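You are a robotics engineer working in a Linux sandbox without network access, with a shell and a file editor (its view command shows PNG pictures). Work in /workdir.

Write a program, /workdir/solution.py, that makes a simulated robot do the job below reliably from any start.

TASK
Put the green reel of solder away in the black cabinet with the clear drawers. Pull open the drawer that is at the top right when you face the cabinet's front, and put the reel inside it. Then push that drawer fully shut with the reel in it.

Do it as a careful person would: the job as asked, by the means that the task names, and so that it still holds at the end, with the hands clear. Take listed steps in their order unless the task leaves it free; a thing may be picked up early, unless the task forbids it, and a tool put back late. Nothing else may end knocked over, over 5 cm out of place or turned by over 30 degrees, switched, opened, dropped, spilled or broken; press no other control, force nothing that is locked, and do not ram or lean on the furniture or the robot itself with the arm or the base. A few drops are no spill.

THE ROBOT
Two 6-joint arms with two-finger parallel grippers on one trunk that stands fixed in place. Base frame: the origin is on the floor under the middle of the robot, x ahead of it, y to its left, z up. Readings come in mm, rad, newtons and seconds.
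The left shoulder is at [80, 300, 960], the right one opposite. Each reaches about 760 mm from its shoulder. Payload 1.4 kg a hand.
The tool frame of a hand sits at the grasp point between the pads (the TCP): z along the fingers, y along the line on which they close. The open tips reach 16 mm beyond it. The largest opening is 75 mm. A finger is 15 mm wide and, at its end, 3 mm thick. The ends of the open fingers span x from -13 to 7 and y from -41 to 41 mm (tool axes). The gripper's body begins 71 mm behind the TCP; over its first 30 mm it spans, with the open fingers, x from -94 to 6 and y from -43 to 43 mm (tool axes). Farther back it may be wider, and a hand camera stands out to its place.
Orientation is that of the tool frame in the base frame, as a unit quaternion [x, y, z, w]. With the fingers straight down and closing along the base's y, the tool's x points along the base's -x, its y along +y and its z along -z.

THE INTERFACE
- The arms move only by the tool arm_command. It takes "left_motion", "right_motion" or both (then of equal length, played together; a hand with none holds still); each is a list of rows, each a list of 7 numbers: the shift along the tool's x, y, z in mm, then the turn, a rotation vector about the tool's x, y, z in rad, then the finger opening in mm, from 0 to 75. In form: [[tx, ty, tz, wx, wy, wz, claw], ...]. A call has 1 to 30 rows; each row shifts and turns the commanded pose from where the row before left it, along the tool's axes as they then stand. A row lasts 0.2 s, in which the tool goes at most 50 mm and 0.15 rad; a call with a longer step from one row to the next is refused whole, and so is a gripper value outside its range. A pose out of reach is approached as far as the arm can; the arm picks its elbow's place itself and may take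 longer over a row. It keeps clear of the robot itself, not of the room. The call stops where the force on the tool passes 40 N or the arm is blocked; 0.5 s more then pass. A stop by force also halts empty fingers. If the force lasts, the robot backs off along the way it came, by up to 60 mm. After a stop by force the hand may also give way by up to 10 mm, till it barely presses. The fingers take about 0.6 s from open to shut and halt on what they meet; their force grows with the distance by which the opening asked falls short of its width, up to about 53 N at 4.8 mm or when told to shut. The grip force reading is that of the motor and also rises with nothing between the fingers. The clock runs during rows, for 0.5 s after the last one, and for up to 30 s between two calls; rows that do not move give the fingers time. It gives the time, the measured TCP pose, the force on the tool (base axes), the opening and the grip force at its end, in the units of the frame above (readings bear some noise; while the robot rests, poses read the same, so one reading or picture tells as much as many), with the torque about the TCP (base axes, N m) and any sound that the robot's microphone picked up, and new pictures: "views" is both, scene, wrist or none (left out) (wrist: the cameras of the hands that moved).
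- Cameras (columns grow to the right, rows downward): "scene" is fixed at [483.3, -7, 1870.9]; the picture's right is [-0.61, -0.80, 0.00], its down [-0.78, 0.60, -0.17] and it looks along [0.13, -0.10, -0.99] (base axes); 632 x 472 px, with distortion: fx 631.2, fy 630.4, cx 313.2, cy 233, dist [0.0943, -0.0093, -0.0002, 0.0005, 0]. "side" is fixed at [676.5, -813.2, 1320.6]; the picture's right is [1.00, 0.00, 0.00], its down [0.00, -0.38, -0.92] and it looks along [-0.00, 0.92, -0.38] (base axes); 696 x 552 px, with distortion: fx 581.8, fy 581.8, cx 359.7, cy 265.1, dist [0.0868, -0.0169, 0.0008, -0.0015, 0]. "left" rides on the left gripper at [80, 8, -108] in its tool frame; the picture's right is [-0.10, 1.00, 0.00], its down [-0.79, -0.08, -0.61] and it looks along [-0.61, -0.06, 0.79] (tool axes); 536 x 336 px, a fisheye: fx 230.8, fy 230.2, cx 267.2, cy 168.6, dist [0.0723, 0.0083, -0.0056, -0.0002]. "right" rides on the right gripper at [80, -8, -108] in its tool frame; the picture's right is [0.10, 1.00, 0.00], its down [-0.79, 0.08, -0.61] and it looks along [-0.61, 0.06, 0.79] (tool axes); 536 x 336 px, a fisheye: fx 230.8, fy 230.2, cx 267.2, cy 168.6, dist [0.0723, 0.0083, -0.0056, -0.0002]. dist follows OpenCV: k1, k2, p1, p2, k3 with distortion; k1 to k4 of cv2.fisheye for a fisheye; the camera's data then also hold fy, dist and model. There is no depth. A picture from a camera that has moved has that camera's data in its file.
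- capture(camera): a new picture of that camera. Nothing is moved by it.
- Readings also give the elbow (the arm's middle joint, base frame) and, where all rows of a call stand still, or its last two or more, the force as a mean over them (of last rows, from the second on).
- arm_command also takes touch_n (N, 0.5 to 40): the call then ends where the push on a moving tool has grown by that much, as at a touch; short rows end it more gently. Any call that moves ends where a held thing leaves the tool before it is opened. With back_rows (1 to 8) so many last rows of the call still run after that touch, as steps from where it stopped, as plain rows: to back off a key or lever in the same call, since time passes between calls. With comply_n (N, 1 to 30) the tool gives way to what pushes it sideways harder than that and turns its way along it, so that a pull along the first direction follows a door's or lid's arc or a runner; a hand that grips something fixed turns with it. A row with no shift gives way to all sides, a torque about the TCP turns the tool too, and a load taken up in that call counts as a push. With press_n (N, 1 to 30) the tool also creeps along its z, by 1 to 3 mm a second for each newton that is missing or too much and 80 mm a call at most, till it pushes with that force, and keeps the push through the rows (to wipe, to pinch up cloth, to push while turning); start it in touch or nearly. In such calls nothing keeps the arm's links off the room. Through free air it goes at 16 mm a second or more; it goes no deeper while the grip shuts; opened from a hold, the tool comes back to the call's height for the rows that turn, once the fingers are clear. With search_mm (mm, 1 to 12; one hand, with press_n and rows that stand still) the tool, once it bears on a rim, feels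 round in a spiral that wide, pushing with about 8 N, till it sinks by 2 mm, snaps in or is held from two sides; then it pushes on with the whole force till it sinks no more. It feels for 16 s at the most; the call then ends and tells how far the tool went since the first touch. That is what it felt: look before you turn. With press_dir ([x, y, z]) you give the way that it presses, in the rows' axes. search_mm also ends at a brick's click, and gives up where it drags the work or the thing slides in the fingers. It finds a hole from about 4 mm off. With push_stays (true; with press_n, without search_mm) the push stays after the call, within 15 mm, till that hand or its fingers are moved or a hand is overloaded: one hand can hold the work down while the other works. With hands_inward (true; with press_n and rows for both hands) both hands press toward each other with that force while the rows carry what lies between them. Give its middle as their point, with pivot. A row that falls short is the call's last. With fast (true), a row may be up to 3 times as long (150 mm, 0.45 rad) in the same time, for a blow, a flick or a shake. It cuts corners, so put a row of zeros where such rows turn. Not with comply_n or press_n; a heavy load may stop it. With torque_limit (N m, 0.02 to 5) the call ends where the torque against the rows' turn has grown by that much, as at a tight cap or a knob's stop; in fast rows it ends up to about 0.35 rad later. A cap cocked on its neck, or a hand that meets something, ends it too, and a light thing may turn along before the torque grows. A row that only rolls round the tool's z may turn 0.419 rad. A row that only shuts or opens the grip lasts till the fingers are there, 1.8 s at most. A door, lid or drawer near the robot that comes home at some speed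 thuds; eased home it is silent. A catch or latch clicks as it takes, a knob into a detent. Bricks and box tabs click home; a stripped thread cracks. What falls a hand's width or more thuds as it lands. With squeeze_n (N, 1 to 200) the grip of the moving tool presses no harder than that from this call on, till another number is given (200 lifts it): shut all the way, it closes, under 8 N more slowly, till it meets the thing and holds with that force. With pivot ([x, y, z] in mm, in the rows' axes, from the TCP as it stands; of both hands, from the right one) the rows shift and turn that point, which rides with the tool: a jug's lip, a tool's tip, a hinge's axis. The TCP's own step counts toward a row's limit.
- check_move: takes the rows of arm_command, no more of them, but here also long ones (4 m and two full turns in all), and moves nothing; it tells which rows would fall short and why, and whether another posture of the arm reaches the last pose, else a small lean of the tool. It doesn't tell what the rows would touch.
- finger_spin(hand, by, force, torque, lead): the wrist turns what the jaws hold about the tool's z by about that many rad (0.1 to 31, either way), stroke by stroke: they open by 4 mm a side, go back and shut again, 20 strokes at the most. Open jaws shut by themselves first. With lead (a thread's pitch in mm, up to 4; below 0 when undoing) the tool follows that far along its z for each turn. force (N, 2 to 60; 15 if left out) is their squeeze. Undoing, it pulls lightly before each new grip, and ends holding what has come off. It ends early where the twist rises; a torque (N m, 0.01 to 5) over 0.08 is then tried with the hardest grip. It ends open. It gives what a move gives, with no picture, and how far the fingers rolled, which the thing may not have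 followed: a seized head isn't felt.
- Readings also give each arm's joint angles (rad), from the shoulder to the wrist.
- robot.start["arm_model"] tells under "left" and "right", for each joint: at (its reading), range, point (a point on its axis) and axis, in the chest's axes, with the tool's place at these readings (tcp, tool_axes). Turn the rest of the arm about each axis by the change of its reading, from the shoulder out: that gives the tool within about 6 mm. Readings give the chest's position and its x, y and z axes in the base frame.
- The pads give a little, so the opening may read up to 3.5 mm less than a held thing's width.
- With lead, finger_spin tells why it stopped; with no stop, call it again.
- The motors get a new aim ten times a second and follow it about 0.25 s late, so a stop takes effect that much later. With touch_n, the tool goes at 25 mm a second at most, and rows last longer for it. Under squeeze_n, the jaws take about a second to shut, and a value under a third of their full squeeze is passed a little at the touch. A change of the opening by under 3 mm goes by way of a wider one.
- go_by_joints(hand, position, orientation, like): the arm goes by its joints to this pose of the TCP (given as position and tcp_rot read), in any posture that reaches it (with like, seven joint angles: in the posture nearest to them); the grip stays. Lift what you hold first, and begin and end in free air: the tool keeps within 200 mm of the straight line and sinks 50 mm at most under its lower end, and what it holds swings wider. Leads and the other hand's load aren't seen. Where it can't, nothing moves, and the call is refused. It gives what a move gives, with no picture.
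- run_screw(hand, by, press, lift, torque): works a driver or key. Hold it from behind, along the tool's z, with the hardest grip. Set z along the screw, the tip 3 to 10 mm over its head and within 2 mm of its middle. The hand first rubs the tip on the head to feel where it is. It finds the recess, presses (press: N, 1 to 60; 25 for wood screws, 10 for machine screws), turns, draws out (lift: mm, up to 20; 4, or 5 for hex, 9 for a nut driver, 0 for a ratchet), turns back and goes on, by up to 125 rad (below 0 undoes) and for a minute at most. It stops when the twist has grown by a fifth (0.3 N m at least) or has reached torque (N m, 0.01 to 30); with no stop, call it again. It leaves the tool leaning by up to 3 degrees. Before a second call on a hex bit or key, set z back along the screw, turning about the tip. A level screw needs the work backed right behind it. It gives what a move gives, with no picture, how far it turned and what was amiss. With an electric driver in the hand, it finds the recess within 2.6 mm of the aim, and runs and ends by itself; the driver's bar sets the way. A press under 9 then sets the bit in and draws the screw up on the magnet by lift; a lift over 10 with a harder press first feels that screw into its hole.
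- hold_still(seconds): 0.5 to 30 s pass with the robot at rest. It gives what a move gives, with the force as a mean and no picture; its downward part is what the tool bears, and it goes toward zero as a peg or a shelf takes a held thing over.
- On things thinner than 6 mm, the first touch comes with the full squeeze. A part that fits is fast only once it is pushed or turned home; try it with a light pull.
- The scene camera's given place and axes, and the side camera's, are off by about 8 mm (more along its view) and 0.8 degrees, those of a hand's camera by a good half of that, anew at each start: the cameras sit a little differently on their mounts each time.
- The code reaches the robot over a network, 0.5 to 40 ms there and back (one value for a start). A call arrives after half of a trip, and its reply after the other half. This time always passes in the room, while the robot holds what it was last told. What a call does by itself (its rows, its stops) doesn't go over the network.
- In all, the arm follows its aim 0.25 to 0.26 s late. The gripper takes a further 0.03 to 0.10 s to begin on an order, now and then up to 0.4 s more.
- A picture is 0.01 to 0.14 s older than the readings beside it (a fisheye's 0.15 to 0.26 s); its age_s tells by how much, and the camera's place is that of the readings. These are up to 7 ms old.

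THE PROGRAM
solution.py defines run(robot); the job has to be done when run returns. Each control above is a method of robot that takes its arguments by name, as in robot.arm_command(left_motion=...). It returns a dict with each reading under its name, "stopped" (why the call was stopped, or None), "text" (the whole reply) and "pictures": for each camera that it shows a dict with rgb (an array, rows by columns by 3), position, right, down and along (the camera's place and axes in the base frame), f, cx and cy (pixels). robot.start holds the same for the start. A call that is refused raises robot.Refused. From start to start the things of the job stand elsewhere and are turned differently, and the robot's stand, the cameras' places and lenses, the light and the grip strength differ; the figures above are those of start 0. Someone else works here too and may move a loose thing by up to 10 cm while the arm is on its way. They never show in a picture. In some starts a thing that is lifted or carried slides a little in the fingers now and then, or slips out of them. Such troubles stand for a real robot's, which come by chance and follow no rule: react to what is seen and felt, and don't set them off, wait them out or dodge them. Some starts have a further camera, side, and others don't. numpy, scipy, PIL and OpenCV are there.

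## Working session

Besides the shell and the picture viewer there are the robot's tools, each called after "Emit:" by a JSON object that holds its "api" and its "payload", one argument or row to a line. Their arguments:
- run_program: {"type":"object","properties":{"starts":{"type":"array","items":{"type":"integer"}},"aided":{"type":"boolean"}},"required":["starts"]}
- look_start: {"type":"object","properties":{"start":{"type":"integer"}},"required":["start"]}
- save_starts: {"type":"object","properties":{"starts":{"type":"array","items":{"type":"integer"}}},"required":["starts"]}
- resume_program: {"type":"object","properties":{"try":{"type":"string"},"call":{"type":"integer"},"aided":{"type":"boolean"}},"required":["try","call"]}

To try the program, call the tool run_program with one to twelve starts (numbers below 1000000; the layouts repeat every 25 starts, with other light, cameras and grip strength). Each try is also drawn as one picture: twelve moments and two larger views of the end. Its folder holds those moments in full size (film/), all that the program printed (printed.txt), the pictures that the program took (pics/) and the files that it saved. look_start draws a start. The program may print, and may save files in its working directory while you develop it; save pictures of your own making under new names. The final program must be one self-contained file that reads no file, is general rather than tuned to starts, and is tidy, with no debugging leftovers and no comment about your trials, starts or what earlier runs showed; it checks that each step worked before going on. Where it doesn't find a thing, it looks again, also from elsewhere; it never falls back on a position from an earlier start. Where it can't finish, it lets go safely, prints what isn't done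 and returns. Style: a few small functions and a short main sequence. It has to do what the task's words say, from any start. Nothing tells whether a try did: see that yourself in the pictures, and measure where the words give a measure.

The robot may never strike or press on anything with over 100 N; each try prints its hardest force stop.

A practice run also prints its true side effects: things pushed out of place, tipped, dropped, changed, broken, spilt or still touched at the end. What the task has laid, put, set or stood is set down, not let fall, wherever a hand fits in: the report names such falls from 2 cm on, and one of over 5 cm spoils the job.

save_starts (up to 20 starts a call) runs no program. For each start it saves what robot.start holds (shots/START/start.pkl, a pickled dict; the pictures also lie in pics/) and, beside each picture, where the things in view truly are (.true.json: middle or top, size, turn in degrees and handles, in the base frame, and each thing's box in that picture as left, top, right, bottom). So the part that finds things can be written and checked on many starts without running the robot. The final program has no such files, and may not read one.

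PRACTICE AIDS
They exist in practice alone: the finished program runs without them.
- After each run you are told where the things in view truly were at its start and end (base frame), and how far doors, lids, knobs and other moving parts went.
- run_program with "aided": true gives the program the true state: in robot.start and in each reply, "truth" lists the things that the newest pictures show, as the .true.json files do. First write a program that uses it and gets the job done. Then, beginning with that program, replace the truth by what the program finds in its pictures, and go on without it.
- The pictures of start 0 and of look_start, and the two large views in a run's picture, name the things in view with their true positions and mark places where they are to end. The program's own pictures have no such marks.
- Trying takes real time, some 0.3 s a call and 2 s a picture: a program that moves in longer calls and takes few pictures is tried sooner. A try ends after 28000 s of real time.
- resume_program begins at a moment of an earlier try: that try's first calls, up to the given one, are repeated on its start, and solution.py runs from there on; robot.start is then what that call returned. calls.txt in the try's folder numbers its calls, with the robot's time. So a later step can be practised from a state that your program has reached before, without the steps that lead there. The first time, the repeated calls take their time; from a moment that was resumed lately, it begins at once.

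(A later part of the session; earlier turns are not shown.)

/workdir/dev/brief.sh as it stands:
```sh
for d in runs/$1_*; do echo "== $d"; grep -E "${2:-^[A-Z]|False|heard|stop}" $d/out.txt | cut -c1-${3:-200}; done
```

Emit:
{"api": "run_program", "payload": {
  "starts": [2,5,7,8,9,10],
  "aided": true
}}

```text
start 2: the program ran to its end; ended at 186 s after 59 calls; force stops 0; side effects: none; picture: runs/015_start2/film.png
truly, at the start (base frame, mm): top right small parts cabinet drawer middle [860.0, -73.0, 925.0], slid to 0.0 (shut 0.0, open 125.0); solder reel middle [681.0, -220.0, 754.0], turned -36.0 degrees; top right small parts cabinet drawer inside top [862.0, -73.0, 906.0], turned -90.0 degrees; tester's TEST key middle [474.0, 357.0, 764.0], slid to -0.0 (shut 0.0, open 2.0); cell tester's contact clip middle [465.0, 383.0, 770.0], turned to -0.0 degrees (shut 0.0, open 100.0); cell tester middle [495.0, 380.0, 754.0], turned -96.0 degrees; pencil middle [270.0, 250.0, 744.0], turned -90.0 degrees; steel parts dish middle [520.0, 200.0, 761.0], turned -90.0 degrees; rechargeable cell middle [488.0, 475.0, 742.0], turned -66.0 degrees; rechargeable cell middle [529.0, 448.0, 742.0], turned -116.0 degrees; insulating tape middle [445.0, 90.0, 749.0], turned -90.0 degrees; small circuit board middle [450.0, 520.0, 744.0], turned -83.0 degrees; cross screwdriver middle [660.0, 330.0, 755.0], turned -6.0 degrees; cell charger's contact clip middle [600.0, 475.0, 770.0], turned to -0.0 degrees (shut 0.0, open 100.0); small circuit board middle [542.0, 518.0, 744.0], turned -89.0 degrees; pliers middle [658.0, 178.0, 748.0], turned -81.0 degrees
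truly, at the end (base frame, mm): top right small parts cabinet drawer middle [860.0, -73.0, 925.0], slid to -0.0 (shut 0.0, open 125.0); solder reel middle [832.0, -72.0, 920.0], turned -30.0 degrees; top right small parts cabinet drawer inside top [862.0, -73.0, 906.0], turned -90.0 degrees; tester's TEST key middle [474.0, 357.0, 764.0], slid to -0.0 (shut 0.0, open 2.0); cell tester's contact clip middle [465.0, 383.0, 770.0], turned to -0.0 degrees (shut 0.0, open 100.0); cell tester middle [495.0, 380.0, 754.0], turned -96.0 degrees; small screw middle [511.0, 222.0, 756.0], turned -24.0 degrees; pencil middle [270.0, 250.0, 744.0], turned -90.0 degrees; small screw middle [499.0, 179.0, 756.0], turned 70.0 degrees; steel parts dish middle [520.0, 200.0, 761.0], turned -90.0 degrees; small screw middle [531.0, 190.0, 756.0], turned 23.0 degrees; rechargeable cell middle [488.0, 475.0, 742.0], turned -66.0 degrees; rechargeable cell middle [529.0, 448.0, 742.0], turned -116.0 degrees; insulating tape middle [445.0, 90.0, 749.0], turned -90.0 degrees; top third small parts cabinet drawer middle [860.0, 29.0, 925.0], slid to 0.0 (shut 0.0, open 125.0); small circuit board middle [450.0, 520.0, 744.0], turned -83.0 degrees
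truly, parts that move: top right small parts cabinet drawer slides from 0 (shut) to 125 (open) mm: 0 at the start, 0 to 124.8 on the way, -0 at the end; tester's TEST key slides from 0 (shut) to 2 (open) mm: -0 at the start, -0 to -0 on the way, -0 at the end; cell tester's contact clip turns from 0 (shut) to 100 (open) degrees: -0 at the start, -0 to -0 on the way, -0 at the end; cell charger's contact clip turns from 0 (shut) to 100 (open) degrees: -0 at the start, -0 to -0 on the way, -0 at the end; top third small parts cabinet drawer slides from 0 (shut) to 125 (open) mm: 0 at the start, 0 to 0 on the way, 0 at the end; middle right small parts cabinet drawer slides from 0 (shut) to 125 (open) mm: 0 at the start, 0 to 0 on the way, 0 at the end; middle third small parts cabinet drawer slides from 0 (shut) to 125 (open) mm: 0 at the start, 0 to 0 on the way, 0 at the end; bottom right small parts cabinet drawer slides from 0 (shut) to 125 (open) mm: 0 at the start, 0 to 0 on the way, 0 at the end

start 5: the program ran to its end; ended at 200 s after 64 calls; force stops 0; side effects: none; picture: runs/015_start5/film.png
truly, at the start (base frame, mm): top right small parts cabinet drawer middle [860.0, -73.0, 925.0], slid to 0.0 (shut 0.0, open 125.0); solder reel middle [683.0, -193.0, 754.0], turned -164.0 degrees; tester's TEST key middle [474.0, 357.0, 764.0], slid to -0.0 (shut 0.0, open 2.0); cell tester's contact clip middle [465.0, 383.0, 770.0], turned to -0.0 degrees (shut 0.0, open 100.0); cell tester middle [495.0, 380.0, 754.0], turned -96.0 degrees; pencil middle [270.0, 250.0, 744.0], turned -90.0 degrees; steel parts dish middle [520.0, 200.0, 761.0], turned -90.0 degrees; rechargeable cell middle [488.0, 475.0, 742.0], turned -66.0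 degrees; rechargeable cell middle [529.0, 448.0, 742.0], turned -116.0 degrees; insulating tape middle [445.0, 90.0, 749.0], turned -90.0 degrees; small circuit board middle [450.0, 520.0, 744.0], turned -83.0 degrees; cross screwdriver middle [660.0, 330.0, 755.0], turned -6.0 degrees; cell charger's contact clip middle [600.0, 475.0, 770.0], turned to -0.0 degrees (shut 0.0, open 100.0); small circuit board middle [542.0, 518.0, 744.0], turned -89.0 degrees; pliers middle [658.0, 178.0, 748.0], turned -81.0 degrees; parts bin middle [540.0, -50.0, 802.0], turned -90.0 degrees
truly, at the end (base frame, mm): top right small parts cabinet drawer middle [860.0, -73.0, 925.0], slid to -0.0 (shut 0.0, open 125.0); solder reel middle [827.0, -71.0, 920.0], turned 144.0 degrees; top right small parts cabinet drawer inside top [862.0, -73.0, 906.0], turned -90.0 degrees; tester's TEST key middle [474.0, 357.0, 764.0], slid to -0.0 (shut 0.0, open 2.0); cell tester's contact clip middle [465.0, 383.0, 770.0], turned to -0.0 degrees (shut 0.0, open 100.0); cell tester middle [495.0, 380.0, 754.0], turned -96.0 degrees; small screw middle [511.0, 222.0, 756.0], turned -24.0 degrees; pencil middle [270.0, 250.0, 744.0], turned -90.0 degrees; small screw middle [499.0, 179.0, 756.0], turned 70.0 degrees; steel parts dish middle [520.0, 200.0, 761.0], turned -90.0 degrees; small screw middle [531.0, 190.0, 756.0], turned 23.0 degrees; rechargeable cell middle [488.0, 475.0, 742.0], turned -66.0 degrees; rechargeable cell middle [529.0, 448.0, 742.0], turned -116.0 degrees; insulating tape middle [445.0, 90.0, 749.0], turned -90.0 degrees; top third small parts cabinet drawer middle [860.0, 29.0, 925.0], slid to 0.0 (shut 0.0, open 125.0); small circuit board middle [450.0, 520.0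, 744.0], turned -83.0 degrees
truly, parts that move: top right small parts cabinet drawer slides from 0 (shut) to 125 (open) mm: 0 at the start, 0 to 124.8 on the way, -0 at the end; tester's TEST key slides from 0 (shut) to 2 (open) mm: -0 at the start, -0 to -0 on the way, -0 at the end; cell tester's contact clip turns from 0 (shut) to 100 (open) degrees: -0 at the start, -0 to -0 on the way, -0 at the end; cell charger's contact clip turns from 0 (shut) to 100 (open) degrees: -0 at the start, -0 to -0 on the way, -0 at the end; top third small parts cabinet drawer slides from 0 (shut) to 125 (open) mm: 0 at the start, 0 to 0 on the way, 0 at the end; middle right small parts cabinet drawer slides from 0 (shut) to 125 (open) mm: 0 at the start, 0 to 0 on the way, 0 at the end; middle third small parts cabinet drawer slides from 0 (shut) to 125 (open) mm: 0 at the start, 0 to 0 on the way, 0 at the end; bottom right small parts cabinet drawer slides from 0 (shut) to 125 (open) mm: 0 at the start, 0 to 0 on the way, 0 at the end

start 7: the program ran to its end; ended at 241 s after 77 calls; force stops 0; side effects: none; picture: runs/015_start7/film.png
truly, at the start (base frame, mm): top right small parts cabinet drawer middle [769.0, -165.0, 925.0], slid to 0.0 (shut 0.0, open 125.0); solder reel middle [556.0, -107.0, 754.0], turned 62.0 degrees; top right small parts cabinet drawer inside top [770.0, -166.0, 906.0], turned -135.0 degrees; used adapter board middle [403.0, 304.0, 744.0], turned -135.0 degrees; insulating tape middle [590.0, 244.0, 749.0], turned -135.0 degrees; pencil middle [580.0, 481.0, 744.0], turned -135.0 degrees; parts bin middle [559.0, 78.0, 802.0], turned -135.0 degrees; box of wood screws middle [668.0, -251.0, 766.0], turned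 -51.0 degrees; steel parts dish middle [721.0, 269.0, 761.0], turned -135.0 degrees; used adapter board middle [608.0, 49.0, 748.0], turned -149.0 degrees; used adapter board middle [607.0, 1.0, 748.0], turned -127.0 degrees; middle right small parts cabinet drawer middle [769.0, -165.0, 848.0], slid to 0.0 (shut 0.0, open 125.0); bottom right small parts cabinet drawer middle [769.0, -165.0, 770.0], slid to 0.0 (shut 0.0, open 125.0); tester's TEST key middle [800.0, 412.0, 764.0], slid to -0.0 (shut 0.0, open 2.0); pliers middle [803.0, 156.0, 748.0], turned -126.0 degrees
truly, at the end (base frame, mm): top right small parts cabinet drawer middle [769.0, -165.0, 925.0], slid to -0.0 (shut 0.0, open 125.0); solder reel middle [767.0, -153.0, 920.0], turned 53.0 degrees; top right small parts cabinet drawer inside top [770.0, -166.0, 906.0], turned -135.0 degrees; used adapter board middle [403.0, 304.0, 744.0], turned -135.0 degrees; insulating tape middle [590.0, 244.0, 749.0], turned -135.0 degrees; top third small parts cabinet drawer middle [841.0, -93.0, 925.0], slid to 0.0 (shut 0.0, open 125.0); middle right small parts cabinet drawer middle [769.0, -165.0, 848.0], slid to 0.0 (shut 0.0, open 125.0); parts bin middle [559.0, 78.0, 802.0], turned -135.0 degrees; rubber foot middle [807.0, -85.0, 833.0], turned -135.0 degrees; pencil middle [580.0, 481.0, 744.0], turned -135.0 degrees; used adapter board middle [607.0, 1.0, 748.0], turned -127.0 degrees; rubber foot middle [833.0, -59.0, 833.0], turned -135.0 degrees; middle third small parts cabinet drawer middle [841.0, -93.0, 848.0], slid to 0.0 (shut 0.0, open 125.0); used adapter board middle [608.0, 49.0, 748.0], turned -149.0 degrees; top second small parts cabinet drawer middle [913.0, -20.0, 925.0],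 slid to 0.0 (shut 0.0, open 125.0); used adapter board middle [735.0, 14.0, 744.0], turned -104.0 degrees
truly, parts that move: top right small parts cabinet drawer slides from 0 (shut) to 125 (open) mm: 0 at the start, 0 to 124.8 on the way, -0 at the end; middle right small parts cabinet drawer slides from 0 (shut) to 125 (open) mm: 0 at the start, 0 to 0 on the way, 0 at the end; bottom right small parts cabinet drawer slides from 0 (shut) to 125 (open) mm: 0 at the start, 0 to 0 on the way, 0 at the end; tester's TEST key slides from 0 (shut) to 2 (open) mm: -0 at the start, -0 to -0 on the way, -0 at the end; top third small parts cabinet drawer slides from 0 (shut) to 125 (open) mm: 0 at the start, 0 to 0 on the way, 0 at the end; middle third small parts cabinet drawer slides from 0 (shut) to 125 (open) mm: 0 at the start, 0 to 0 on the way, 0 at the end; top second small parts cabinet drawer slides from 0 (shut) to 125 (open) mm: 0 at the start, 0 to 0 on the way, 0 at the end; bottom third small parts cabinet drawer slides from 0 (shut) to 125 (open) mm: 0 at the start, 0 to 0 on the way, 0 at the end

start 8: the program ran to its end; ended at 240 s after 77 calls; force stops 0; side effects: none; picture: runs/015_start8/film.png
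truly, at the start (base frame, mm): top right small parts cabinet drawer middle [860.0, -73.0, 925.0], slid to 0.0 (shut 0.0, open 125.0); solder reel middle [654.0, -191.0, 754.0], turned -37.0 degrees; top right small parts cabinet drawer inside top [862.0, -73.0, 906.0], turned -90.0 degrees; tester's TEST key middle [474.0, 357.0, 764.0], slid to -0.0 (shut 0.0, open 2.0); cell tester's contact clip middle [465.0, 383.0, 770.0], turned to -0.0 degrees (shut 0.0, open 100.0); cell tester middle [495.0, 380.0, 754.0], turned -96.0 degrees; pencil middle [270.0, 250.0, 744.0], turned -90.0 degrees; steel parts dish middle [520.0, 200.0, 761.0], turned -90.0 degrees; rechargeable cell middle [488.0, 475.0, 742.0], turned -66.0 degrees; rechargeable cell middle [529.0, 448.0, 742.0], turned -116.0 degrees; insulating tape middle [445.0, 90.0, 749.0], turned -90.0 degrees; small circuit board middle [450.0, 520.0, 744.0], turned -83.0 degrees; cross screwdriver middle [660.0, 330.0, 755.0], turned -6.0 degrees; cell charger's contact clip middle [600.0, 475.0, 770.0], turned to -0.0 degrees (shut 0.0, open 100.0); small circuit board middle [542.0, 518.0, 744.0], turned -89.0 degrees; pliers middle [658.0, 178.0, 748.0], turned -81.0 degrees
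truly, at the end (base frame, mm): top right small parts cabinet drawer middle [860.0, -73.0, 925.0], slid to -0.0 (shut 0.0, open 125.0); solder reel middle [831.0, -73.0, 920.0], turned -96.0 degrees; top right small parts cabinet drawer inside top [862.0, -73.0, 906.0], turned -90.0 degrees; tester's TEST key middle [474.0, 357.0, 764.0], slid to -0.0 (shut 0.0, open 2.0); cell tester's contact clip middle [465.0, 383.0, 770.0], turned to -0.0 degrees (shut 0.0, open 100.0); cell tester middle [495.0, 380.0, 754.0], turned -96.0 degrees; small screw middle [511.0, 222.0, 756.0], turned -24.0 degrees; pencil middle [270.0, 250.0, 744.0], turned -90.0 degrees; small screw middle [499.0, 179.0, 756.0], turned 70.0 degrees; steel parts dish middle [520.0, 200.0, 761.0], turned -90.0 degrees; small screw middle [531.0, 190.0, 756.0], turned 23.0 degrees; rechargeable cell middle [488.0, 475.0, 742.0], turned -66.0 degrees; rechargeable cell middle [529.0, 448.0, 742.0], turned -116.0 degrees; insulating tape middle [445.0, 90.0, 749.0], turned -90.0 degrees; top third small parts cabinet drawer middle [860.0, 29.0, 925.0], slid to 0.0 (shut 0.0, open 125.0); small circuit board middle [450.0, 520.0, 744.0], turned -83.0 degrees
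truly, parts that move: top right small parts cabinet drawer slides from 0 (shut) to 125 (open) mm: 0 at the start, 0 to 124.8 on the way, -0 at the end; tester's TEST key slides from 0 (shut) to 2 (open) mm: -0 at the start, -0 to -0 on the way, -0 at the end; cell tester's contact clip turns from 0 (shut) to 100 (open) degrees: -0 at the start, -0 to -0 on the way, -0 at the end; cell charger's contact clip turns from 0 (shut) to 100 (open) degrees: -0 at the start, -0 to -0 on the way, -0 at the end; top third small parts cabinet drawer slides from 0 (shut) to 125 (open) mm: 0 at the start, 0 to 0 on the way, 0 at the end; middle right small parts cabinet drawer slides from 0 (shut) to 125 (open) mm: 0 at the start, 0 to 0 on the way, 0 at the end; middle third small parts cabinet drawer slides from 0 (shut) to 125 (open) mm: 0 at the start, 0 to 0 on the way, 0 at the end; bottom right small parts cabinet drawer slides from 0 (shut) to 125 (open) mm: 0 at the start, 0 to 0 on the way, 0 at the end

start 9: the program ran to its end; ended at 200 s after 63 calls; force stops 0; side effects: none; picture: runs/015_start9/film.png
truly, at the start (base frame, mm): top right small parts cabinet drawer middle [860.0, -73.0, 925.0], slid to 0.0 (shut 0.0, open 125.0); solder reel middle [655.0, -182.0, 754.0], turned -106.0 degrees; top right small parts cabinet drawer inside top [862.0, -73.0, 906.0], turned -90.0 degrees; tester's TEST key middle [474.0, 357.0, 764.0], slid to -0.0 (shut 0.0, open 2.0); cell tester's contact clip middle [465.0, 383.0, 770.0], turned to -0.0 degrees (shut 0.0, open 100.0); cell tester middle [495.0, 380.0, 754.0], turned -96.0 degrees; pencil middle [270.0, 250.0, 744.0], turned -90.0 degrees; steel parts dish middle [520.0, 200.0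, 761.0], turned -90.0 degrees; rechargeable cell middle [488.0, 475.0, 742.0], turned -66.0 degrees; rechargeable cell middle [529.0, 448.0, 742.0], turned -116.0 degrees; insulating tape middle [445.0, 90.0, 749.0], turned -90.0 degrees; small circuit board middle [450.0, 520.0, 744.0], turned -83.0 degrees; cross screwdriver middle [660.0, 330.0, 755.0], turned -6.0 degrees; cell charger's contact clip middle [600.0, 475.0, 770.0], turned to -0.0 degrees (shut 0.0, open 100.0); small circuit board middle [542.0, 518.0, 744.0], turned -89.0 degrees; pliers middle [658.0, 178.0, 748.0], turned -81.0 degrees
truly, at the end (base frame, mm): top right small parts cabinet drawer middle [860.0, -73.0, 925.0], slid to -0.0 (shut 0.0, open 125.0); solder reel middle [833.0, -73.0, 920.0], turned -166.0 degrees; top right small parts cabinet drawer inside top [862.0, -73.0, 906.0], turned -90.0 degrees; tester's TEST key middle [474.0, 357.0, 764.0], slid to -0.0 (shut 0.0, open 2.0); cell tester's contact clip middle [465.0, 383.0, 770.0], turned to -0.0 degrees (shut 0.0, open 100.0); cell tester middle [495.0, 380.0, 754.0], turned -96.0 degrees; small screw middle [511.0, 222.0, 756.0], turned -24.0 degrees; pencil middle [270.0, 250.0, 744.0], turned -90.0 degrees; small screw middle [499.0, 179.0, 756.0], turned 70.0 degrees; steel parts dish middle [520.0, 200.0, 761.0], turned -90.0 degrees; small screw middle [531.0, 190.0, 756.0], turned 23.0 degrees; rechargeable cell middle [488.0, 475.0, 742.0], turned -66.0 degrees; rechargeable cell middle [529.0, 448.0, 742.0], turned -116.0 degrees; insulating tape middle [445.0, 90.0, 749.0], turned -90.0 degrees; top third small parts cabinet drawer middle [860.0, 29.0, 925.0], slid to 0.0 (shut 0.0, open 125.0); small circuit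 board middle [450.0, 520.0, 744.0], turned -83.0 degrees
truly, parts that move: top right small parts cabinet drawer slides from 0 (shut) to 125 (open) mm: 0 at the start, 0 to 124.8 on the way, -0 at the end; tester's TEST key slides from 0 (shut) to 2 (open) mm: -0 at the start, -0 to -0 on the way, -0 at the end; cell tester's contact clip turns from 0 (shut) to 100 (open) degrees: -0 at the start, -0 to -0 on the way, -0 at the end; cell charger's contact clip turns from 0 (shut) to 100 (open) degrees: -0 at the start, -0 to -0 on the way, -0 at the end; top third small parts cabinet drawer slides from 0 (shut) to 125 (open) mm: 0 at the start, 0 to 0 on the way, 0 at the end; middle right small parts cabinet drawer slides from 0 (shut) to 125 (open) mm: 0 at the start, 0 to 0 on the way, 0 at the end; middle third small parts cabinet drawer slides from 0 (shut) to 125 (open) mm: 0 at the start, 0 to 0 on the way, 0 at the end; bottom right small parts cabinet drawer slides from 0 (shut) to 125 (open) mm: 0 at the start, 0 to 0 on the way, 0 at the end

start 10: the program ran to its end; ended at 208 s after 69 calls; force stops 0; side effects: none; picture: runs/015_start10/film.png
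truly, at the start (base frame, mm): top right small parts cabinet drawer middle [769.0, -165.0, 925.0], slid to 0.0 (shut 0.0, open 125.0); solder reel middle [571.0, -120.0, 754.0], turned 72.0 degrees; top right small parts cabinet drawer inside top [770.0, -166.0, 906.0], turned -135.0 degrees; used adapter board middle [403.0, 304.0, 744.0], turned -135.0 degrees; insulating tape middle [590.0, 244.0, 749.0], turned -135.0 degrees; parts bin middle [559.0, 78.0, 802.0], turned -135.0 degrees; pencil middle [580.0, 481.0, 744.0], turned -135.0 degrees; box of wood screws middle [668.0, -251.0, 766.0], turned -51.0 degrees; steel parts dish middle [721.0, 269.0, 761.0], turned -135.0 degrees; used adapter board middle [608.0, 49.0, 748.0], turned -149.0 degrees; used adapter board middle [607.0, 1.0, 748.0], turned -127.0 degrees; middle right small parts cabinet drawer middle [769.0, -165.0, 848.0], slid to 0.0 (shut 0.0, open 125.0); bottom right small parts cabinet drawer middle [769.0, -165.0, 770.0], slid to 0.0 (shut 0.0, open 125.0); tester's TEST key middle [800.0, 412.0, 764.0], slid to -0.0 (shut 0.0, open 2.0); pliers middle [803.0, 156.0, 748.0], turned -126.0 degrees
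truly, at the end (base frame, mm): top right small parts cabinet drawer middle [769.0, -165.0, 925.0], slid to -0.0 (shut 0.0, open 125.0); solder reel middle [775.0, -150.0, 920.0], turned 72.0 degrees; top right small parts cabinet drawer inside top [770.0, -166.0, 906.0], turned -135.0 degrees; used adapter board middle [403.0, 304.0, 744.0], turned -135.0 degrees; insulating tape middle [590.0, 244.0, 749.0], turned -135.0 degrees; top third small parts cabinet drawer middle [841.0, -93.0, 925.0], slid to 0.0 (shut 0.0, open 125.0); parts bin middle [559.0, 78.0, 802.0], turned -135.0 degrees; middle right small parts cabinet drawer middle [769.0, -165.0, 848.0], slid to 0.0 (shut 0.0, open 125.0); rubber foot middle [807.0, -85.0, 833.0], turned -135.0 degrees; used adapter board middle [607.0, 1.0, 748.0], turned -127.0 degrees; rubber foot middle [833.0, -59.0, 833.0], turned -135.0 degrees; pencil middle [580.0, 481.0, 744.0], turned -135.0 degrees; middle third small parts cabinet drawer middle [841.0, -93.0, 848.0], slid to 0.0 (shut 0.0, open 125.0); used adapter board middle [608.0, 49.0, 748.0], turned -149.0 degrees; top second small parts cabinet drawer middle [913.0, -20.0, 925.0], slid to 0.0 (shut 0.0, open 125.0); used adapter board middle [735.0, 14.0, 744.0], turned -104.0 degrees
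truly, parts that move: top right small parts cabinet drawer slides from 0 (shut) to 125 (open) mm: 0 at the start, 0 to 124.8 on the way, -0 at the end; middle right small parts cabinet drawer slides from 0 (shut) to 125 (open) mm: 0 at the start, 0 to 0 on the way, 0 at the end; bottom right small parts cabinet drawer slides from 0 (shut) to 125 (open) mm: 0 at the start, 0 to 0 on the way, 0 at the end; tester's TEST key slides from 0 (shut) to 2 (open) mm: -0 at the start, -0 to -0 on the way, -0 at the end; top third small parts cabinet drawer slides from 0 (shut) to 125 (open) mm: 0 at the start, 0 to 0 on the way, 0 at the end; middle third small parts cabinet drawer slides from 0 (shut) to 125 (open) mm: 0 at the start, 0 to 0 on the way, 0 at the end; top second small parts cabinet drawer slides from 0 (shut) to 125 (open) mm: 0 at the start, 0 to 0 on the way, 0 at the end; bottom third small parts cabinet drawer slides from 0 (shut) to 125 (open) mm: 0 at the start, 0 to 0 on the way, 0 at the end
```

```bash
cd /workdir && sh dev/brief.sh 015 "^[A-Z]|False|thud|stop|locate" 170
```

```text
== runs/015_start10
CABINET [ 705.7 -101.6  939.2] -46.4 scene (array([ 3.4, 22.7, -6.1]), array([ 1.2, -0.6,  2. ])) [np.float64(0.76), np.float64(0.59), np.float64(0.75), np.float64(0.76),
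locate 6 True 0.36 0.43 shift [-18.8  -2.8  -0.6] offset [-15.4  19.9  -6.7] twist [-7.7 11.9  1.6] p [ 597.    20.  1022.9]
locate 10 True 0.26 0.29 shift [ 33.7  10.  -15.1] offset [ 18.3  29.9 -21.8] twist [-3.8  7.   0.6] p [645.4  19.4 942. ]
TOUCH [-9.9  2.3  5.8]
PULLED 130.2205992081397
FOUND [-100.7 -105.9 -167.5] true (array([ -98.4, -108.2, -181.5]), 0)
PLAN [43.2 42. ] [-51.  -47.9 135. ] [24, 28, 30, 30]
GRIP [0.4 0.1 0.8] 52.9
PLACE [-58.5  11.2  76.2] true (array([-53.1,  29. ,  45.5]), 22) [40.2 54.5]
PLACE [-60.9  -2.4  25.9] true (array([-55.3,  14.1,  -5.5]), 16) [40.3 50.8]
INSIDE [-55.   14.6  -1.5] true (array([-56. ,  14.8, -15.5]), 0)
SHUT [-9.7  7.7  5.7] -0.12206221582591796
== runs/015_start2
CABINET [780.6 -57.4 925.2] 3.0 scene (array([  5.2, -32.7,  12.6]), array([-0. , -0.5, -3.2])) [np.float64(0.85), np.float64(0.85), np.float64(0.85), np.float64(0.85), n
locate 6 True 0.73 0.74 shift [ -3.3  17.6 -15.7] offset [  1.9 -15.1  -3.2] twist [ 2.3  3.5 -3. ] p [ 637.6  -70.4 1003.9]
locate 9 True 0.44 0.47 shift [ 2.9 -6.3 -7. ] offset [  4.8 -21.4 -10.1] twist [2.6 2.  1.3] p [659.5 -96.  956.6]
TOUCH [-17.8   1.5   5.1]
PULLED 127.41675459174468
FOUND [-105.3 -147.3 -167.5] true (array([-106. , -147. , -181.5]), 0)
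PLAN [ 5.8 42. ] [-69.6  -7.1 135. ] [37, 37, 37, 37]
GRIP [1.  1.6 0.2] 53.2
PLACE [-70.8   3.1  24.5] true (array([-76. ,   0. ,   6.5]), 16) [ 3.4 57.1]
INSIDE [-72.8  -0.2  -1.5] true (array([-74. ,   1. , -15.5]), 0)
SHUT [-18.1   1.4   5.5] 0.2996549965333693
== runs/015_start5
CABINET [778.  -66.3 929.6] 1.2 scene (array([  2. , -10.2,   8.4]), array([ 0. , -0. , -0.7])) [np.float64(0.88), np.float64(0.88), np.float64(0.88), np.float64(0.88), n
locate 6 True 0.76 0.76 shift [ -6.8   6.4 -12.8] offset [-4.8 -3.9 -4.5] twist [-2.8  2.8 -0.5] p [ 628.   -69.8 1005.1]
locate 9 True 0.49 0.49 shift [ 7.1  1.1 -3.5] offset [ 2.3 -2.8 -8. ] twist [-2.2  2.6  0.5] p [655.5 -77.7 963.2]
TOUCH [-13.8  -1.1   5.5]
PULLED 128.95031835046484
FOUND [-101.2 -117.4 -167.5] true (array([-104. , -120. , -181.5]), 0)
PLAN [59.6 52. ] [ -70.8 -120.8  135. ] [26, 26, 26, 26]
GRIP [-0.6  1.8 -0.1] 53.0
PLACE [-70.7   1.7  27.1] true (array([-80. ,   0. ,   8.5]), 6) [ 3.8 57.6]
INSIDE [-76.    2.3  -1.5] true (array([-78. ,   2. , -15.5]), 0)
SHUT [-13.5  -2.   10.8] -0.29094762338594304
== runs/015_start7
CABINET [ 719.7 -112.8  928. ] -44.8 scene (array([-10.5,   5.8,   5.7]), array([-0.2, -0. ,  0.4])) [np.float64(0.75), np.float64(0.75), np.float64(0.75), np.float64(0.5
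locate 6 True 0.49 0.51 shift [-11.3   2.2  -1.6] offset [-21.8   8.    4. ] twist [ 0.5 -1.7  0.4] p [ 604.    -1.7 1009.5]
locate 10 True 0.31 0.31 shift [ 7.8 -4.1  0.9] offset [-14.1   3.9   4.9] twist [ 1.  -1.6 -0.4] p [625.5 -18.5 960.6]
TOUCH [-13.9   3.2   4.1]
PULLED 129.59049635809635
FOUND [-118.6 -109.3 -167.5] true (array([-118.2, -109.6, -181.5]), 0)
PLAN [47.1 42. ] [-47.6 -51.3 135. ] [28, 31, 31, 31]
reel 34 False 0.82 0.96 shift [0. 0. 0.] offset [-10.7   5.6  10.2] twist [-1.  -1.1  0.4] p [ 522.6 -132.5  836.2]
FOUND [ -79.9  -54.6 -167.5] true (array([ -80. ,  -54.4, -181.5]), 0)
PLAN [55.8 52. ] [ -78.7 -115.8  135. ] [-16, -6, -1, 2]
GRIP [0.5 0.4 1. ] 52.3
PLACE [-60.5   5.2   8.3] true (array([-53.8,   7.1,  -5.5]), 5) [40.  56.4]
INSIDE [-53.8   8.8  -1.5] true (array([-55.3,   7.1, -15.5]), 0)
SHUT [-13.5   6.7   1.1] -0.3875087622154366
== runs/015_start8
CABINET [776.4 -80.8 924.1] -0.9 scene (array([18.2,  9.1,  3.9]), array([ 0.3, -0.5,  1.1])) [np.float64(0.84), np.float64(0.84), np.float64(0.84), np.float64(0.84), np.
locate 6 True 0.77 0.77 shift [ -8.   -7.7 -14. ] offset [ 10.2   1.4 -10.2] twist [-1.6  2.2  1.7] p [642. -78. 995.]
locate 9 True 0.49 0.5 shift [ 5.4 -0.5 -0.2] offset [ 15.6   0.9 -10.3] twist [-3.3  1.6  2. ] p [669.6 -71.9 947.9]
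TOUCH [-15.5   0.6   5.7]
PULLED 127.67935518132585
FOUND [-130.  -113.8 -167.5] true (array([-133. , -118. , -181.5]), 0)
PLAN [70.7 52. ] [ -46.4 -132.1  135. ] [33, 33, 33, 33]
GRIP [ 0.  -0.1 -4.6] 53.1
 t113.9 p [ 661.7 -190.3  882.3] [71. 57.] miss [ -1.7   0.2 -15.9] lag [0. 0. 0. 0. 0. 0.] f [-8.  1. -2.] gap 26.2 | 124.8 ([643, -189, 754], 0) stopped in row 18 (righ
FOUND [-142.  -110.8 -167.5] true (array([-144. , -116. , -181.5]), 0)
PLAN [71.2 52. ] [ -45.2 -132.5  135. ] [30, 30, 30, 30]
GRIP [ 0.4  0.  -2.4] 53.0
PLACE [-70.2   2.   25.1] true (array([-76. ,  -1. ,   9.5]), 6) [ 3.5 58.7]
INSIDE [-72.5   3.   -1.5] true (array([-76. ,   0. , -15.5]), 0)
SHUT [-15.2   0.6   7.2] -0.29999768140032557
== runs/015_start9
CABINET [788.9 -62.7 925.8] 3.5 scene (array([  4.9, -19. ,  16.6]), array([-0. , -0.9, -3.8])) [np.float64(0.81), np.float64(0.81), np.float64(0.82), np.float64(0.82), n
locate 6 True 0.6 0.6 shift [ 0.6 18.8 -4.6] offset [ 5.5 -0.3 12. ] twist [ 2.3  0.  -3.4] p [ 649.5  -58.6 1013.5]
locate 9 True 0.44 0.49 shift [ -4.  -10.6  -5. ] offset [  1.4 -10.9   7. ] twist [4.2 0.1 0.4] p [663.9 -89.5 949.9]
TOUCH [-13.5  -0.3   5.7]
PULLED 128.82984705747037
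FOUND [-131.1 -105.  -167.5] true (array([-132. , -109. , -181.5]), 0)
PLAN [65.7 52. ] [ -57.5 -127.6  135. ] [21, 21, 21, 21]
GRIP [2.4 1.2 0.5] 52.9
PLACE [-68.1   1.6  25.6] true (array([-74. ,  -1. ,  10.5]), 9) [ 3.3 60.6]
INSIDE [-71.7   0.3  -1.5] true (array([-74. ,   0. , -15.5]), 0)
SHUT [-12.8   1.2   8.1] -0.6912522998705547
```

```bash
cd /workdir; cat dev/main.py
```

```text
"""Put the green reel of solder into the cabinet's top right drawer and shut that drawer.

The right arm does the job. Its readings are only roughly true, so it works in the frame of the
cabinet and corrects its pose from its own camera before every fine move. Lengths are in mm.
"""
import cv2
import numpy as np
from scipy import ndimage
from scipy.optimize import least_squares
from scipy.spatial.transform import Rotation

UP = np.array([0.0, 0.0, 1.0])
RANDOM = np.random.default_rng(0)

# The cabinet's frame lies in the middle of the top right drawer's front: x inward, y left, z up.
COLUMNS, ROWS, PITCH_Y, PITCH_Z = 4, 3, 102.0, 77.5
FRONT_W, FRONT_H, BARS_X = 95.0, 70.0, 2.0
MIDDLE = np.array([0, (COLUMNS - 1) * PITCH_Y, (1 - ROWS) * PITCH_Z]) / 2
TAB_Z, RIM_Z, FLOOR_Z, BENCH_Z, TRAVEL = 5.5, 35.0, -29.5, -195.5, 125.0
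REEL_R, REEL_H, FLANGE, BIN_H = 27.0, 28.0, 2.0, 125.0
SAFE_Z = 110.0

# The robot: its six moving joints, their dead band, and its hand in tool axes.
JOINTS = [0, 1, 3, 4, 5, 6]
PLAY = np.radians([0.1, 0.75, 0.45, 0.45, 0.2, 0.1])
LEAST_ELBOW = np.radians(28)
TIP = 16.0
GRIP_POINT = np.array([0.0, 0.0, 6.0])
FINGER_EDGES = [([8.45, 6.2, -14.2], [8.67, 18.45, -44.3], 1, 10),
                ([-2.5, -1.17, 12.1], [-36.3, 0.56, -25.0], -1, 10),
                ([8.23, 1.55, 12.1], [8.21, 4.54, -3.9], 1, 5)]
HAND = np.array([[x, side * y, z] for side in (1, -1) for x, y, z in [
    (8, 39, 16), (-5, 39, 16), (8, 43, -14), (-30, 41, -18), (8, 57, -50), (-45, 57, -50), (-94, 50, -50),
    (6, 43, -100), (-94, 43, -100), (45, 15, -108), (93, 21, -95), (93, 21, -121),
    (-130, 35, -135), (-130, 35, -200), (-5, 40, -200)]], float)

CELL = 3.0
BENCH = np.moveaxis(np.mgrid[200:1000:CELL, -600:600:CELL], 0, 2)


class Unfinished(Exception):
    """The job cannot be carried on."""


# Geometry

def turn(vector):
    return Rotation.from_rotvec(vector).as_matrix()


def turn_between(a, b):
    return Rotation.from_matrix(b @ a.T).as_rotvec()


def tool_axes(heading, tilt, roll=0.0):
    """Fingers tilted from straight down toward a heading, then rolled about their length (degrees)."""
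    lean = Rotation.from_euler("ZY", [heading, -tilt], degrees=True).as_matrix()
    return lean @ np.diag([-1.0, 1.0, -1.0]) @ turn(np.radians(roll) * UP)


class Frame:
    """An upright frame."""

    def __init__(self, origin, yaw):
        self.origin, self.yaw, self.axes = origin, yaw, turn(np.radians(yaw) * UP)

    def at(self, *point):
        return self.origin + self.axes @ point

    def local(self, points):
        return (points - self.origin) @ self.axes


def clearance(points, boxes):
    """The least distance of points from boxes, each given as a frame and its half sizes."""
    gaps = [np.abs(frame.local(points)) - half for frame, half in boxes]
    return min((np.linalg.norm(np.maximum(gap, 0), axis=-1) + np.minimum(gap.max(-1), 0)).min() for gap in gaps)


# Fitting outlines to pictures

class View:
    """A picture and its camera. A shift (move, turn about the pivot) displaces what the camera sees."""

    def __init__(self, picture):
        self.lens = picture
        self.rgb = picture["rgb"].astype(np.float32)
        self.grey = ndimage.gaussian_filter(self.rgb.mean(2), 0.6)
        self.log = np.log(self.grey + 8)
        self.p = self.pivot = np.array(picture["position"], float)
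        self.R = np.array([picture["right"], picture["down"], picture["along"]], float).T

    def pixels(self, points, shift=np.zeros(6)):
        c = ((points - self.pivot) @ turn(-shift[..., 3:]) + shift[..., None, :3] + self.pivot - self.p) @ self.R
        lens, k = self.lens, self.lens["dist"]
        r = np.hypot(c[..., 0], c[..., 1]) + 1e-9
        if lens["model"] == "fisheye":
            a, terms = np.arctan2(r, c[..., 2]), [k[3], k[2], k[1], k[0], 1]
        else:
            a, terms = r / np.maximum(c[..., 2], 0.3 * r), [k[4], k[1], k[0], 1]
        scale = a * np.polyval(terms, a * a) / r
        return c[..., :2] * scale[..., None] * [lens["f"], lens["fy"]] + [lens["cx"], lens["cy"]]

    def corrected(self, p, R, shift):
        """Where a pose that rides with the camera truly is, if things appear displaced by this shift."""
        back = turn(-shift[3:])
        return self.pivot + back @ (p - self.pivot - shift[:3]), back @ R


def sample(image, pixels):
    return ndimage.map_coordinates(image, [pixels[..., 1], pixels[..., 0]], order=1, cval=np.nan)


def search(score, spread, trials=None):
    """The best-scoring shift, by random trials that narrow down on the best ones."""
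    trials = RANDOM.normal(size=(5000, 6)) * spread if trials is None else trials
    for narrowing in 0.6 ** np.arange(1, 9):
        best = trials[np.argsort(-score(trials))[:40]]
        trials = np.r_[best, np.repeat(best, 12, 0) + RANDOM.normal(size=(480, 6)) * spread * narrowing]
    return best[0]


def edge_normals(view, outline, shift=np.zeros(6)):
    """An outline is points, directions along it, and directions toward its light side."""
    points, along, light = outline
    at = view.pixels(points, shift)
    tangent = view.pixels(points + along, shift) - at
    normal = np.c_[tangent[:, 1], -tangent[:, 0]] / np.linalg.norm(tangent, axis=1)[:, None]
    return at, normal * np.sign(((view.pixels(points + light, shift) - at) * normal).sum(1))[:, None]


def fit_edges(view, image, outline, shift, spread):
    """Refine a shift on the image's edges; also gives the share of the outline that is confirmed."""
    for reach in (4, 3, 2):
        at, normal = edge_normals(view, outline, shift)
        steps = np.arange(-reach, reach + 0.1, 0.2)
        line, half = at[:, None] + steps[:, None] * normal[:, None], 0.75 * normal[:, None]
        rise = np.nan_to_num(sample(image, line + half) - sample(image, line - half))
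        peak = rise.argmax(1)
        seen = (rise.max(1) > 12) & (peak > 0) & (peak < len(steps) - 1)
        found = at + steps[peak][:, None] * normal

        def misses(trial):
            return ((view.pixels(outline[0], trial) - found) * normal).sum(1)[seen]

        shift = least_squares(lambda s: np.r_[misses(s) / 0.6, s / spread], shift, loss="soft_l1", x_scale=spread).x
    return shift, (np.abs(misses(shift)) < 1).sum() / len(seen)


def fit_silhouette(view, image, outline, spread):
    _, normal = edge_normals(view, outline)
    soft = np.log(ndimage.gaussian_filter(image, 0.7) + 8)

    def score(shifts):
        at = view.pixels(outline[0], shifts)
        return np.nansum(np.clip(sample(soft, at + 2 * normal) - sample(soft, at - 2 * normal), -0.1, 1.0), -1)

    return fit_edges(view, image, outline, search(score, spread), spread)


def finger_outline(gap):
    rows = [np.array([point + [0, gap / 2, 0], np.subtract(b, a) / 30, [0, outward, 0]]) * [1, side, 1]
            for side in (1, -1) for a, b, outward, count in FINGER_EDGES for point in np.linspace(a, b, count)]
    return np.swapaxes(rows, 0, 1)


# Seeing the cabinet

def fronts_outline(cabinet):
    """The edges between the drawer fronts and the black bars."""
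    rows = []
    for column, row in np.ndindex(COLUMNS, ROWS):
        middle = np.array([BARS_X, column * PITCH_Y, -row * PITCH_Z])
        for side in (1, -1):
            for t in np.linspace(-0.4, 0.4, 7):
                rows.append([middle + [0, side * FRONT_W / 2, t * FRONT_H], [0, 0, 1], [0, -side, 0]])
                rows.append([middle + [0, t * FRONT_W, side * FRONT_H / 2], [0, 1, 0], [0, 0, -side]])
    outline = np.swapaxes(rows, 0, 1) @ cabinet.axes.T
    outline[0] += cabinet.origin
    return outline


def bars_score(view, outline, rough=False):
    """Scores shifts by how much darker the picture is on the bars than on the fronts beside them."""
    every, width, blur, inside = (5, 5, 2.5, 30) if rough else (3, 3, 1, 12)
    points, _, light = outline[:, ::every]
    dark = ndimage.gaussian_filter(ndimage.minimum_filter(view.log, width), blur)

    def score(shifts):
        front, bar = (sample(dark, view.pixels(points + way * light, shifts)) for way in (inside, -3.5))
        return np.nansum(np.clip(front - bar, -0.5, 0.5), -1)

    return score


def fit_fronts(view, cabinet, spread):
    """The shift of the fronts in the view, or None. A fit that is off by a whole drawer is left out."""
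    outline = fronts_outline(cabinet)
    score = bars_score(view, outline)
    fits = [fit_edges(view, view.grey, outline, search(score, spread), spread) for _ in range(6)]
    fits = [(share, shift) for shift, share in fits if share > 0.2 and np.abs(shift[:3]).max() < 55]
    return max(fits, key=lambda fit: fit[0])[1] if fits else None


def spot_cabinet(view):
    """The cabinet's frame, sought all over the bench, or None."""
    outline, view.pivot = fronts_outline(Frame(view.p - MIDDLE, 0)), view.p
    rough, fine = bars_score(view, outline, rough=True), bars_score(view, outline)
    spread, fits = np.array([25, 25, 25, 0.04, 0.04, 0.15]), []
    for _ in range(6):
        trials = RANDOM.uniform([550, -450, 780, -0.08, -0.08, -1.3], [1000, 450, 940, 0.08, 0.08, 1.3], (15000, 6))
        shift = search(rough, spread, trials - np.r_[view.p, 0, 0, 0])
        shift = search(fine, spread / 3, shift + RANDOM.normal(size=(2000, 6)) * spread / 3)
        fits.append(fit_edges(view, view.grey, outline, shift, np.repeat([1000, 1], 3)))
    shift, share = max(fits, key=lambda fit: fine(fit[0]))
    yaw = Rotation.from_rotvec(shift[3:]).as_euler("zyx", degrees=True)[0]
    return Frame(Frame(view.p, yaw).at(*(shift[:3] @ turn(shift[3:]) - MIDDLE)), yaw) if share > 0.5 else None


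# Seeing the reel and the bin beside it

def greenness(view):
    r, g, b = np.moveaxis(ndimage.gaussian_filter(view.rgb, (0.6, 0.6, 0)), 2, 0)
    return 255 * np.clip(np.minimum(g - r, 2 * (g - b)) / (g + 15), 0, 0.5)


def reel_outline(top, camera):
    """The top flange's rim and the near side of the bottom flange."""
    angles = np.linspace(0, 2 * np.pi, 40, endpoint=False)
    out = np.c_[np.cos(angles), np.sin(angles), 0 * angles]
    facing = out[:, :2] @ (camera - top)[:2] / np.hypot(*(camera - top)[:2])
    drop = np.r_[FLANGE * (facing > 0), np.full((facing > 0.3).sum(), REEL_H)]
    out = np.r_[out, out[facing > 0.3]]
    return np.array([top + REEL_R * out - drop[:, None] * UP, np.cross(UP, out), -out])


def from_above(view, image, z):
    """The image laid out on the level plane at height z."""
    return np.nan_to_num(sample(image, view.pixels(np.dstack([BENCH, np.full(BENCH.shape[:2], z)]))))


def spot_reel(view, z):
    """The middle of a green disc of the reel's size at height z, or None."""
    r = np.hypot(*np.mgrid[-48:49:CELL, -48:49:CELL])
    disc, ring = (r > 12) & (r < 26), (r > 38) & (r < 48)
    match = cv2.filter2D(from_above(view, greenness(view), z), -1, disc / disc.sum() - 3 * ring / ring.sum())
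    best = np.unravel_index(match.argmax(), match.shape)
    return np.r_[BENCH[best], z] if match[best] > 60 else None


def spot_bin(view, z):
    """A list with the box round the blue bin that stands at height z, if there is one."""
    r, g, b = np.moveaxis(ndimage.gaussian_filter(view.rgb / np.percentile(view.rgb, 75, (0, 1)), (1, 1, 0)), 2, 0)
    blue = ndimage.binary_fill_holes((b - np.maximum(r, g) > 0.07 * (b + 0.1)) & (b > 0.25)).astype(float)
    covered = np.minimum(from_above(view, blue, z), from_above(view, blue, z + BIN_H)) > 0.5
    parts, count = ndimage.label(ndimage.binary_opening(covered, iterations=6))
    if not count:
        return []
    middle, size, yaw = cv2.minAreaRect(BENCH[parts == np.bincount(parts[parts > 0]).argmax()].astype(np.float32))
    return [(Frame(np.r_[middle, z], yaw), np.r_[np.divide(size, 2) + CELL, BIN_H])]


# The right arm

class Arm:
    """p and R are the best guess of the tool's true pose: its reading plus the error last seen."""

    def __init__(self, robot):
        self.robot = robot
        model, chest = robot.start["arm_model"]["right"], np.array(robot.start["chest position"])
        self.home, self.points, self.axes, limits = (np.array(model[key])[JOINTS]
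                                                     for key in ("at", "point", "axis", "range"))
        self.points += chest
        self.tool = model["tcp"] + chest, Rotation.from_matrix(np.transpose(model["tool_axes"])).as_matrix()
        self.limits = limits.T + [[0.05], [-0.05]]
        self.limits[0, 2] = LEAST_ELBOW
        self.error = np.zeros(3), np.eye(3)
        self.take(robot.start)
        self.command, self.way, self.opening = self.joints, np.zeros(6), 75.0
        self.mount = self.find_mount(View(robot.start["pictures"]["right"]))

    def take(self, reply):
        self.joints = np.array(reply["right_joint angles"])[JOINTS]
        self.read = np.array(reply["right_position"]), Rotation.from_quat(reply["right_tcp_rot"]).as_matrix()
        self.gap, self.heard = reply["right_finger_gap"], str(reply.get("heard"))

    @property
    def p(self):
        return self.read[0] + self.error[0]

    @property
    def R(self):
        return self.error[1] @ self.read[1]

    @property
    def holding(self):
        return self.opening == 0 and self.gap > 40

    def bearing(self, p):
        return np.degrees(np.arctan2(*(p - self.points[0])[1::-1]))

    def find_mount(self, view):
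        """The camera's true pose in tool axes, from how it sees the fingers."""
        view.p, view.R = (view.p - self.p) @ self.R, self.R.T @ view.R
        view.pivot = view.p
        shift, share = fit_silhouette(view, view.grey, finger_outline(self.gap), np.repeat([4, 0.004], 3))
        return view.corrected(view.p, view.R, shift * (share > 0.5))

    def forward(self, joints):
        p, R = self.tool
        for point, spin in zip(self.points[::-1], turn(self.axes * (joints - self.home)[:, None])[::-1]):
            p, R = point + spin @ (p - point), spin @ R
        return p, R

    def inverse(self, p, R, near):
        """Joint angles for a true pose. Where the arm is too short, the hand's tilt gives way."""
        p, R = p - self.error[0], self.error[1].T @ R

        def misses(joints):
            at, axes = self.forward(joints)
            return np.r_[at - p, turn_between(R, axes) @ R * [300, 10, 300]]

        return least_squares(misses, np.clip(near, *self.limits), bounds=self.limits, xtol=1e-5).x

    def send(self, rows, **options):
        for first in range(0, len(rows), 30):
            reply = self.robot.arm_command(right_motion=[[*map(float, row), self.opening] for row in rows[first:first + 30]],
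                                           **options)
            self.take(reply)
            if reply["stopped"] or "out of reach" in reply["text"]:
                self.command, self.way = self.joints, np.zeros(6)
                return False
        return True

    def rows_to(self, command):
        poses = [self.forward(joints) for joints in (self.command, command)]
        count = 1 + int(max(np.linalg.norm(poses[1][0] - poses[0][0]) / 45,
                            np.linalg.norm(turn_between(poses[0][1], poses[1][1])) / 0.13))
        poses = [self.forward(joints) for joints in np.linspace(self.command, command, count + 1)]
        self.command = command
        return [np.r_[(p1 - p0) @ R0, turn_between(R0, R1) @ R0] for (p0, R0), (p1, R1) in zip(poses, poses[1:])]

    def move(self, p, R):
        """Ease along a straight line; a joint that turns back is slowly taken across its dead band."""
        spin = turn_between(self.R, R)
        t = np.linspace(0, 1, min(27, 5 + int(1.1 * np.sqrt(np.linalg.norm(np.r_[p - self.p, 200 * spin])))))
        parts, path = t ** 3 * (10 - 15 * t + 6 * t * t), [self.joints]
        for part in parts:
            path.append(self.inverse(self.p + part * (p - self.p), turn(part * spin) @ self.R, path[-1]))
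        steps, rows = np.diff(path[1:], axis=0), []
        rates = steps / np.diff(parts)[:, None]
        for step, rate in zip(np.r_[np.zeros((3, 6)), steps], np.r_[rates[[0, 0, 0]], rates]):
            way = np.clip(self.way + np.clip(rate / np.radians(0.4), -0.4, 0.4), -1, 1)
            rows += self.rows_to(self.command + step + PLAY * (way - self.way))
            self.way = way
        return self.send(rows)

    def go(self, p, R, within=25):
        """Move, and correct while the tool is not that near; False if it was stopped on the way."""
        return self.move(p, R) and all(np.linalg.norm(p - self.p) < within or self.move(p, R) for _ in range(2))

    def feel(self, way, R, most, give):
        """Creep along a direction until the tool falls behind by that much; False if nothing holds it back."""
        start, gone, asked = self.p, 0, 0
        while gone < most and asked - gone < give and self.move(start + (gone + 6) * way, R):
            gone, asked = (self.p - start) @ way, asked + 6
        return gone < most

    def grip(self, opening, **options):
        self.opening = float(opening)
        self.send([np.zeros(6)] * 5, **options)

    def scene(self):
        return View(self.robot.capture(camera="scene")["pictures"]["scene"])

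    def view(self):
        view = View(self.robot.capture(camera="right")["pictures"]["right"])
        view.p, view.R, view.pivot = self.p + self.R @ self.mount[0], self.R @ self.mount[1], self.p
        return view

    def correct(self, view, shift):
        p, R = view.corrected(self.p, self.R, shift)
        self.error = p - self.read[0], R @ self.read[1].T

    def locate(self, cabinet):
        """Correct the pose from the drawer fronts; False if they are not seen."""
        view = self.view()
        shift = fit_fronts(view, cabinet, np.repeat([15, 0.05], 3))
        if shift is not None:
            self.correct(view, shift)
        return shift is not None

    def sight_reel(self, top, doubt):
        """Correct the pose from the reel; False if the reel is not where it was."""
        view = self.view()
        shift, share = fit_silhouette(view, greenness(view), reel_outline(top, view.p), np.repeat([doubt, 0.01], 3))
        there = share > 0.5 and np.linalg.norm(shift[:2]) < 2.5 * doubt
        if there:
            self.correct(view, shift)
        return there
```

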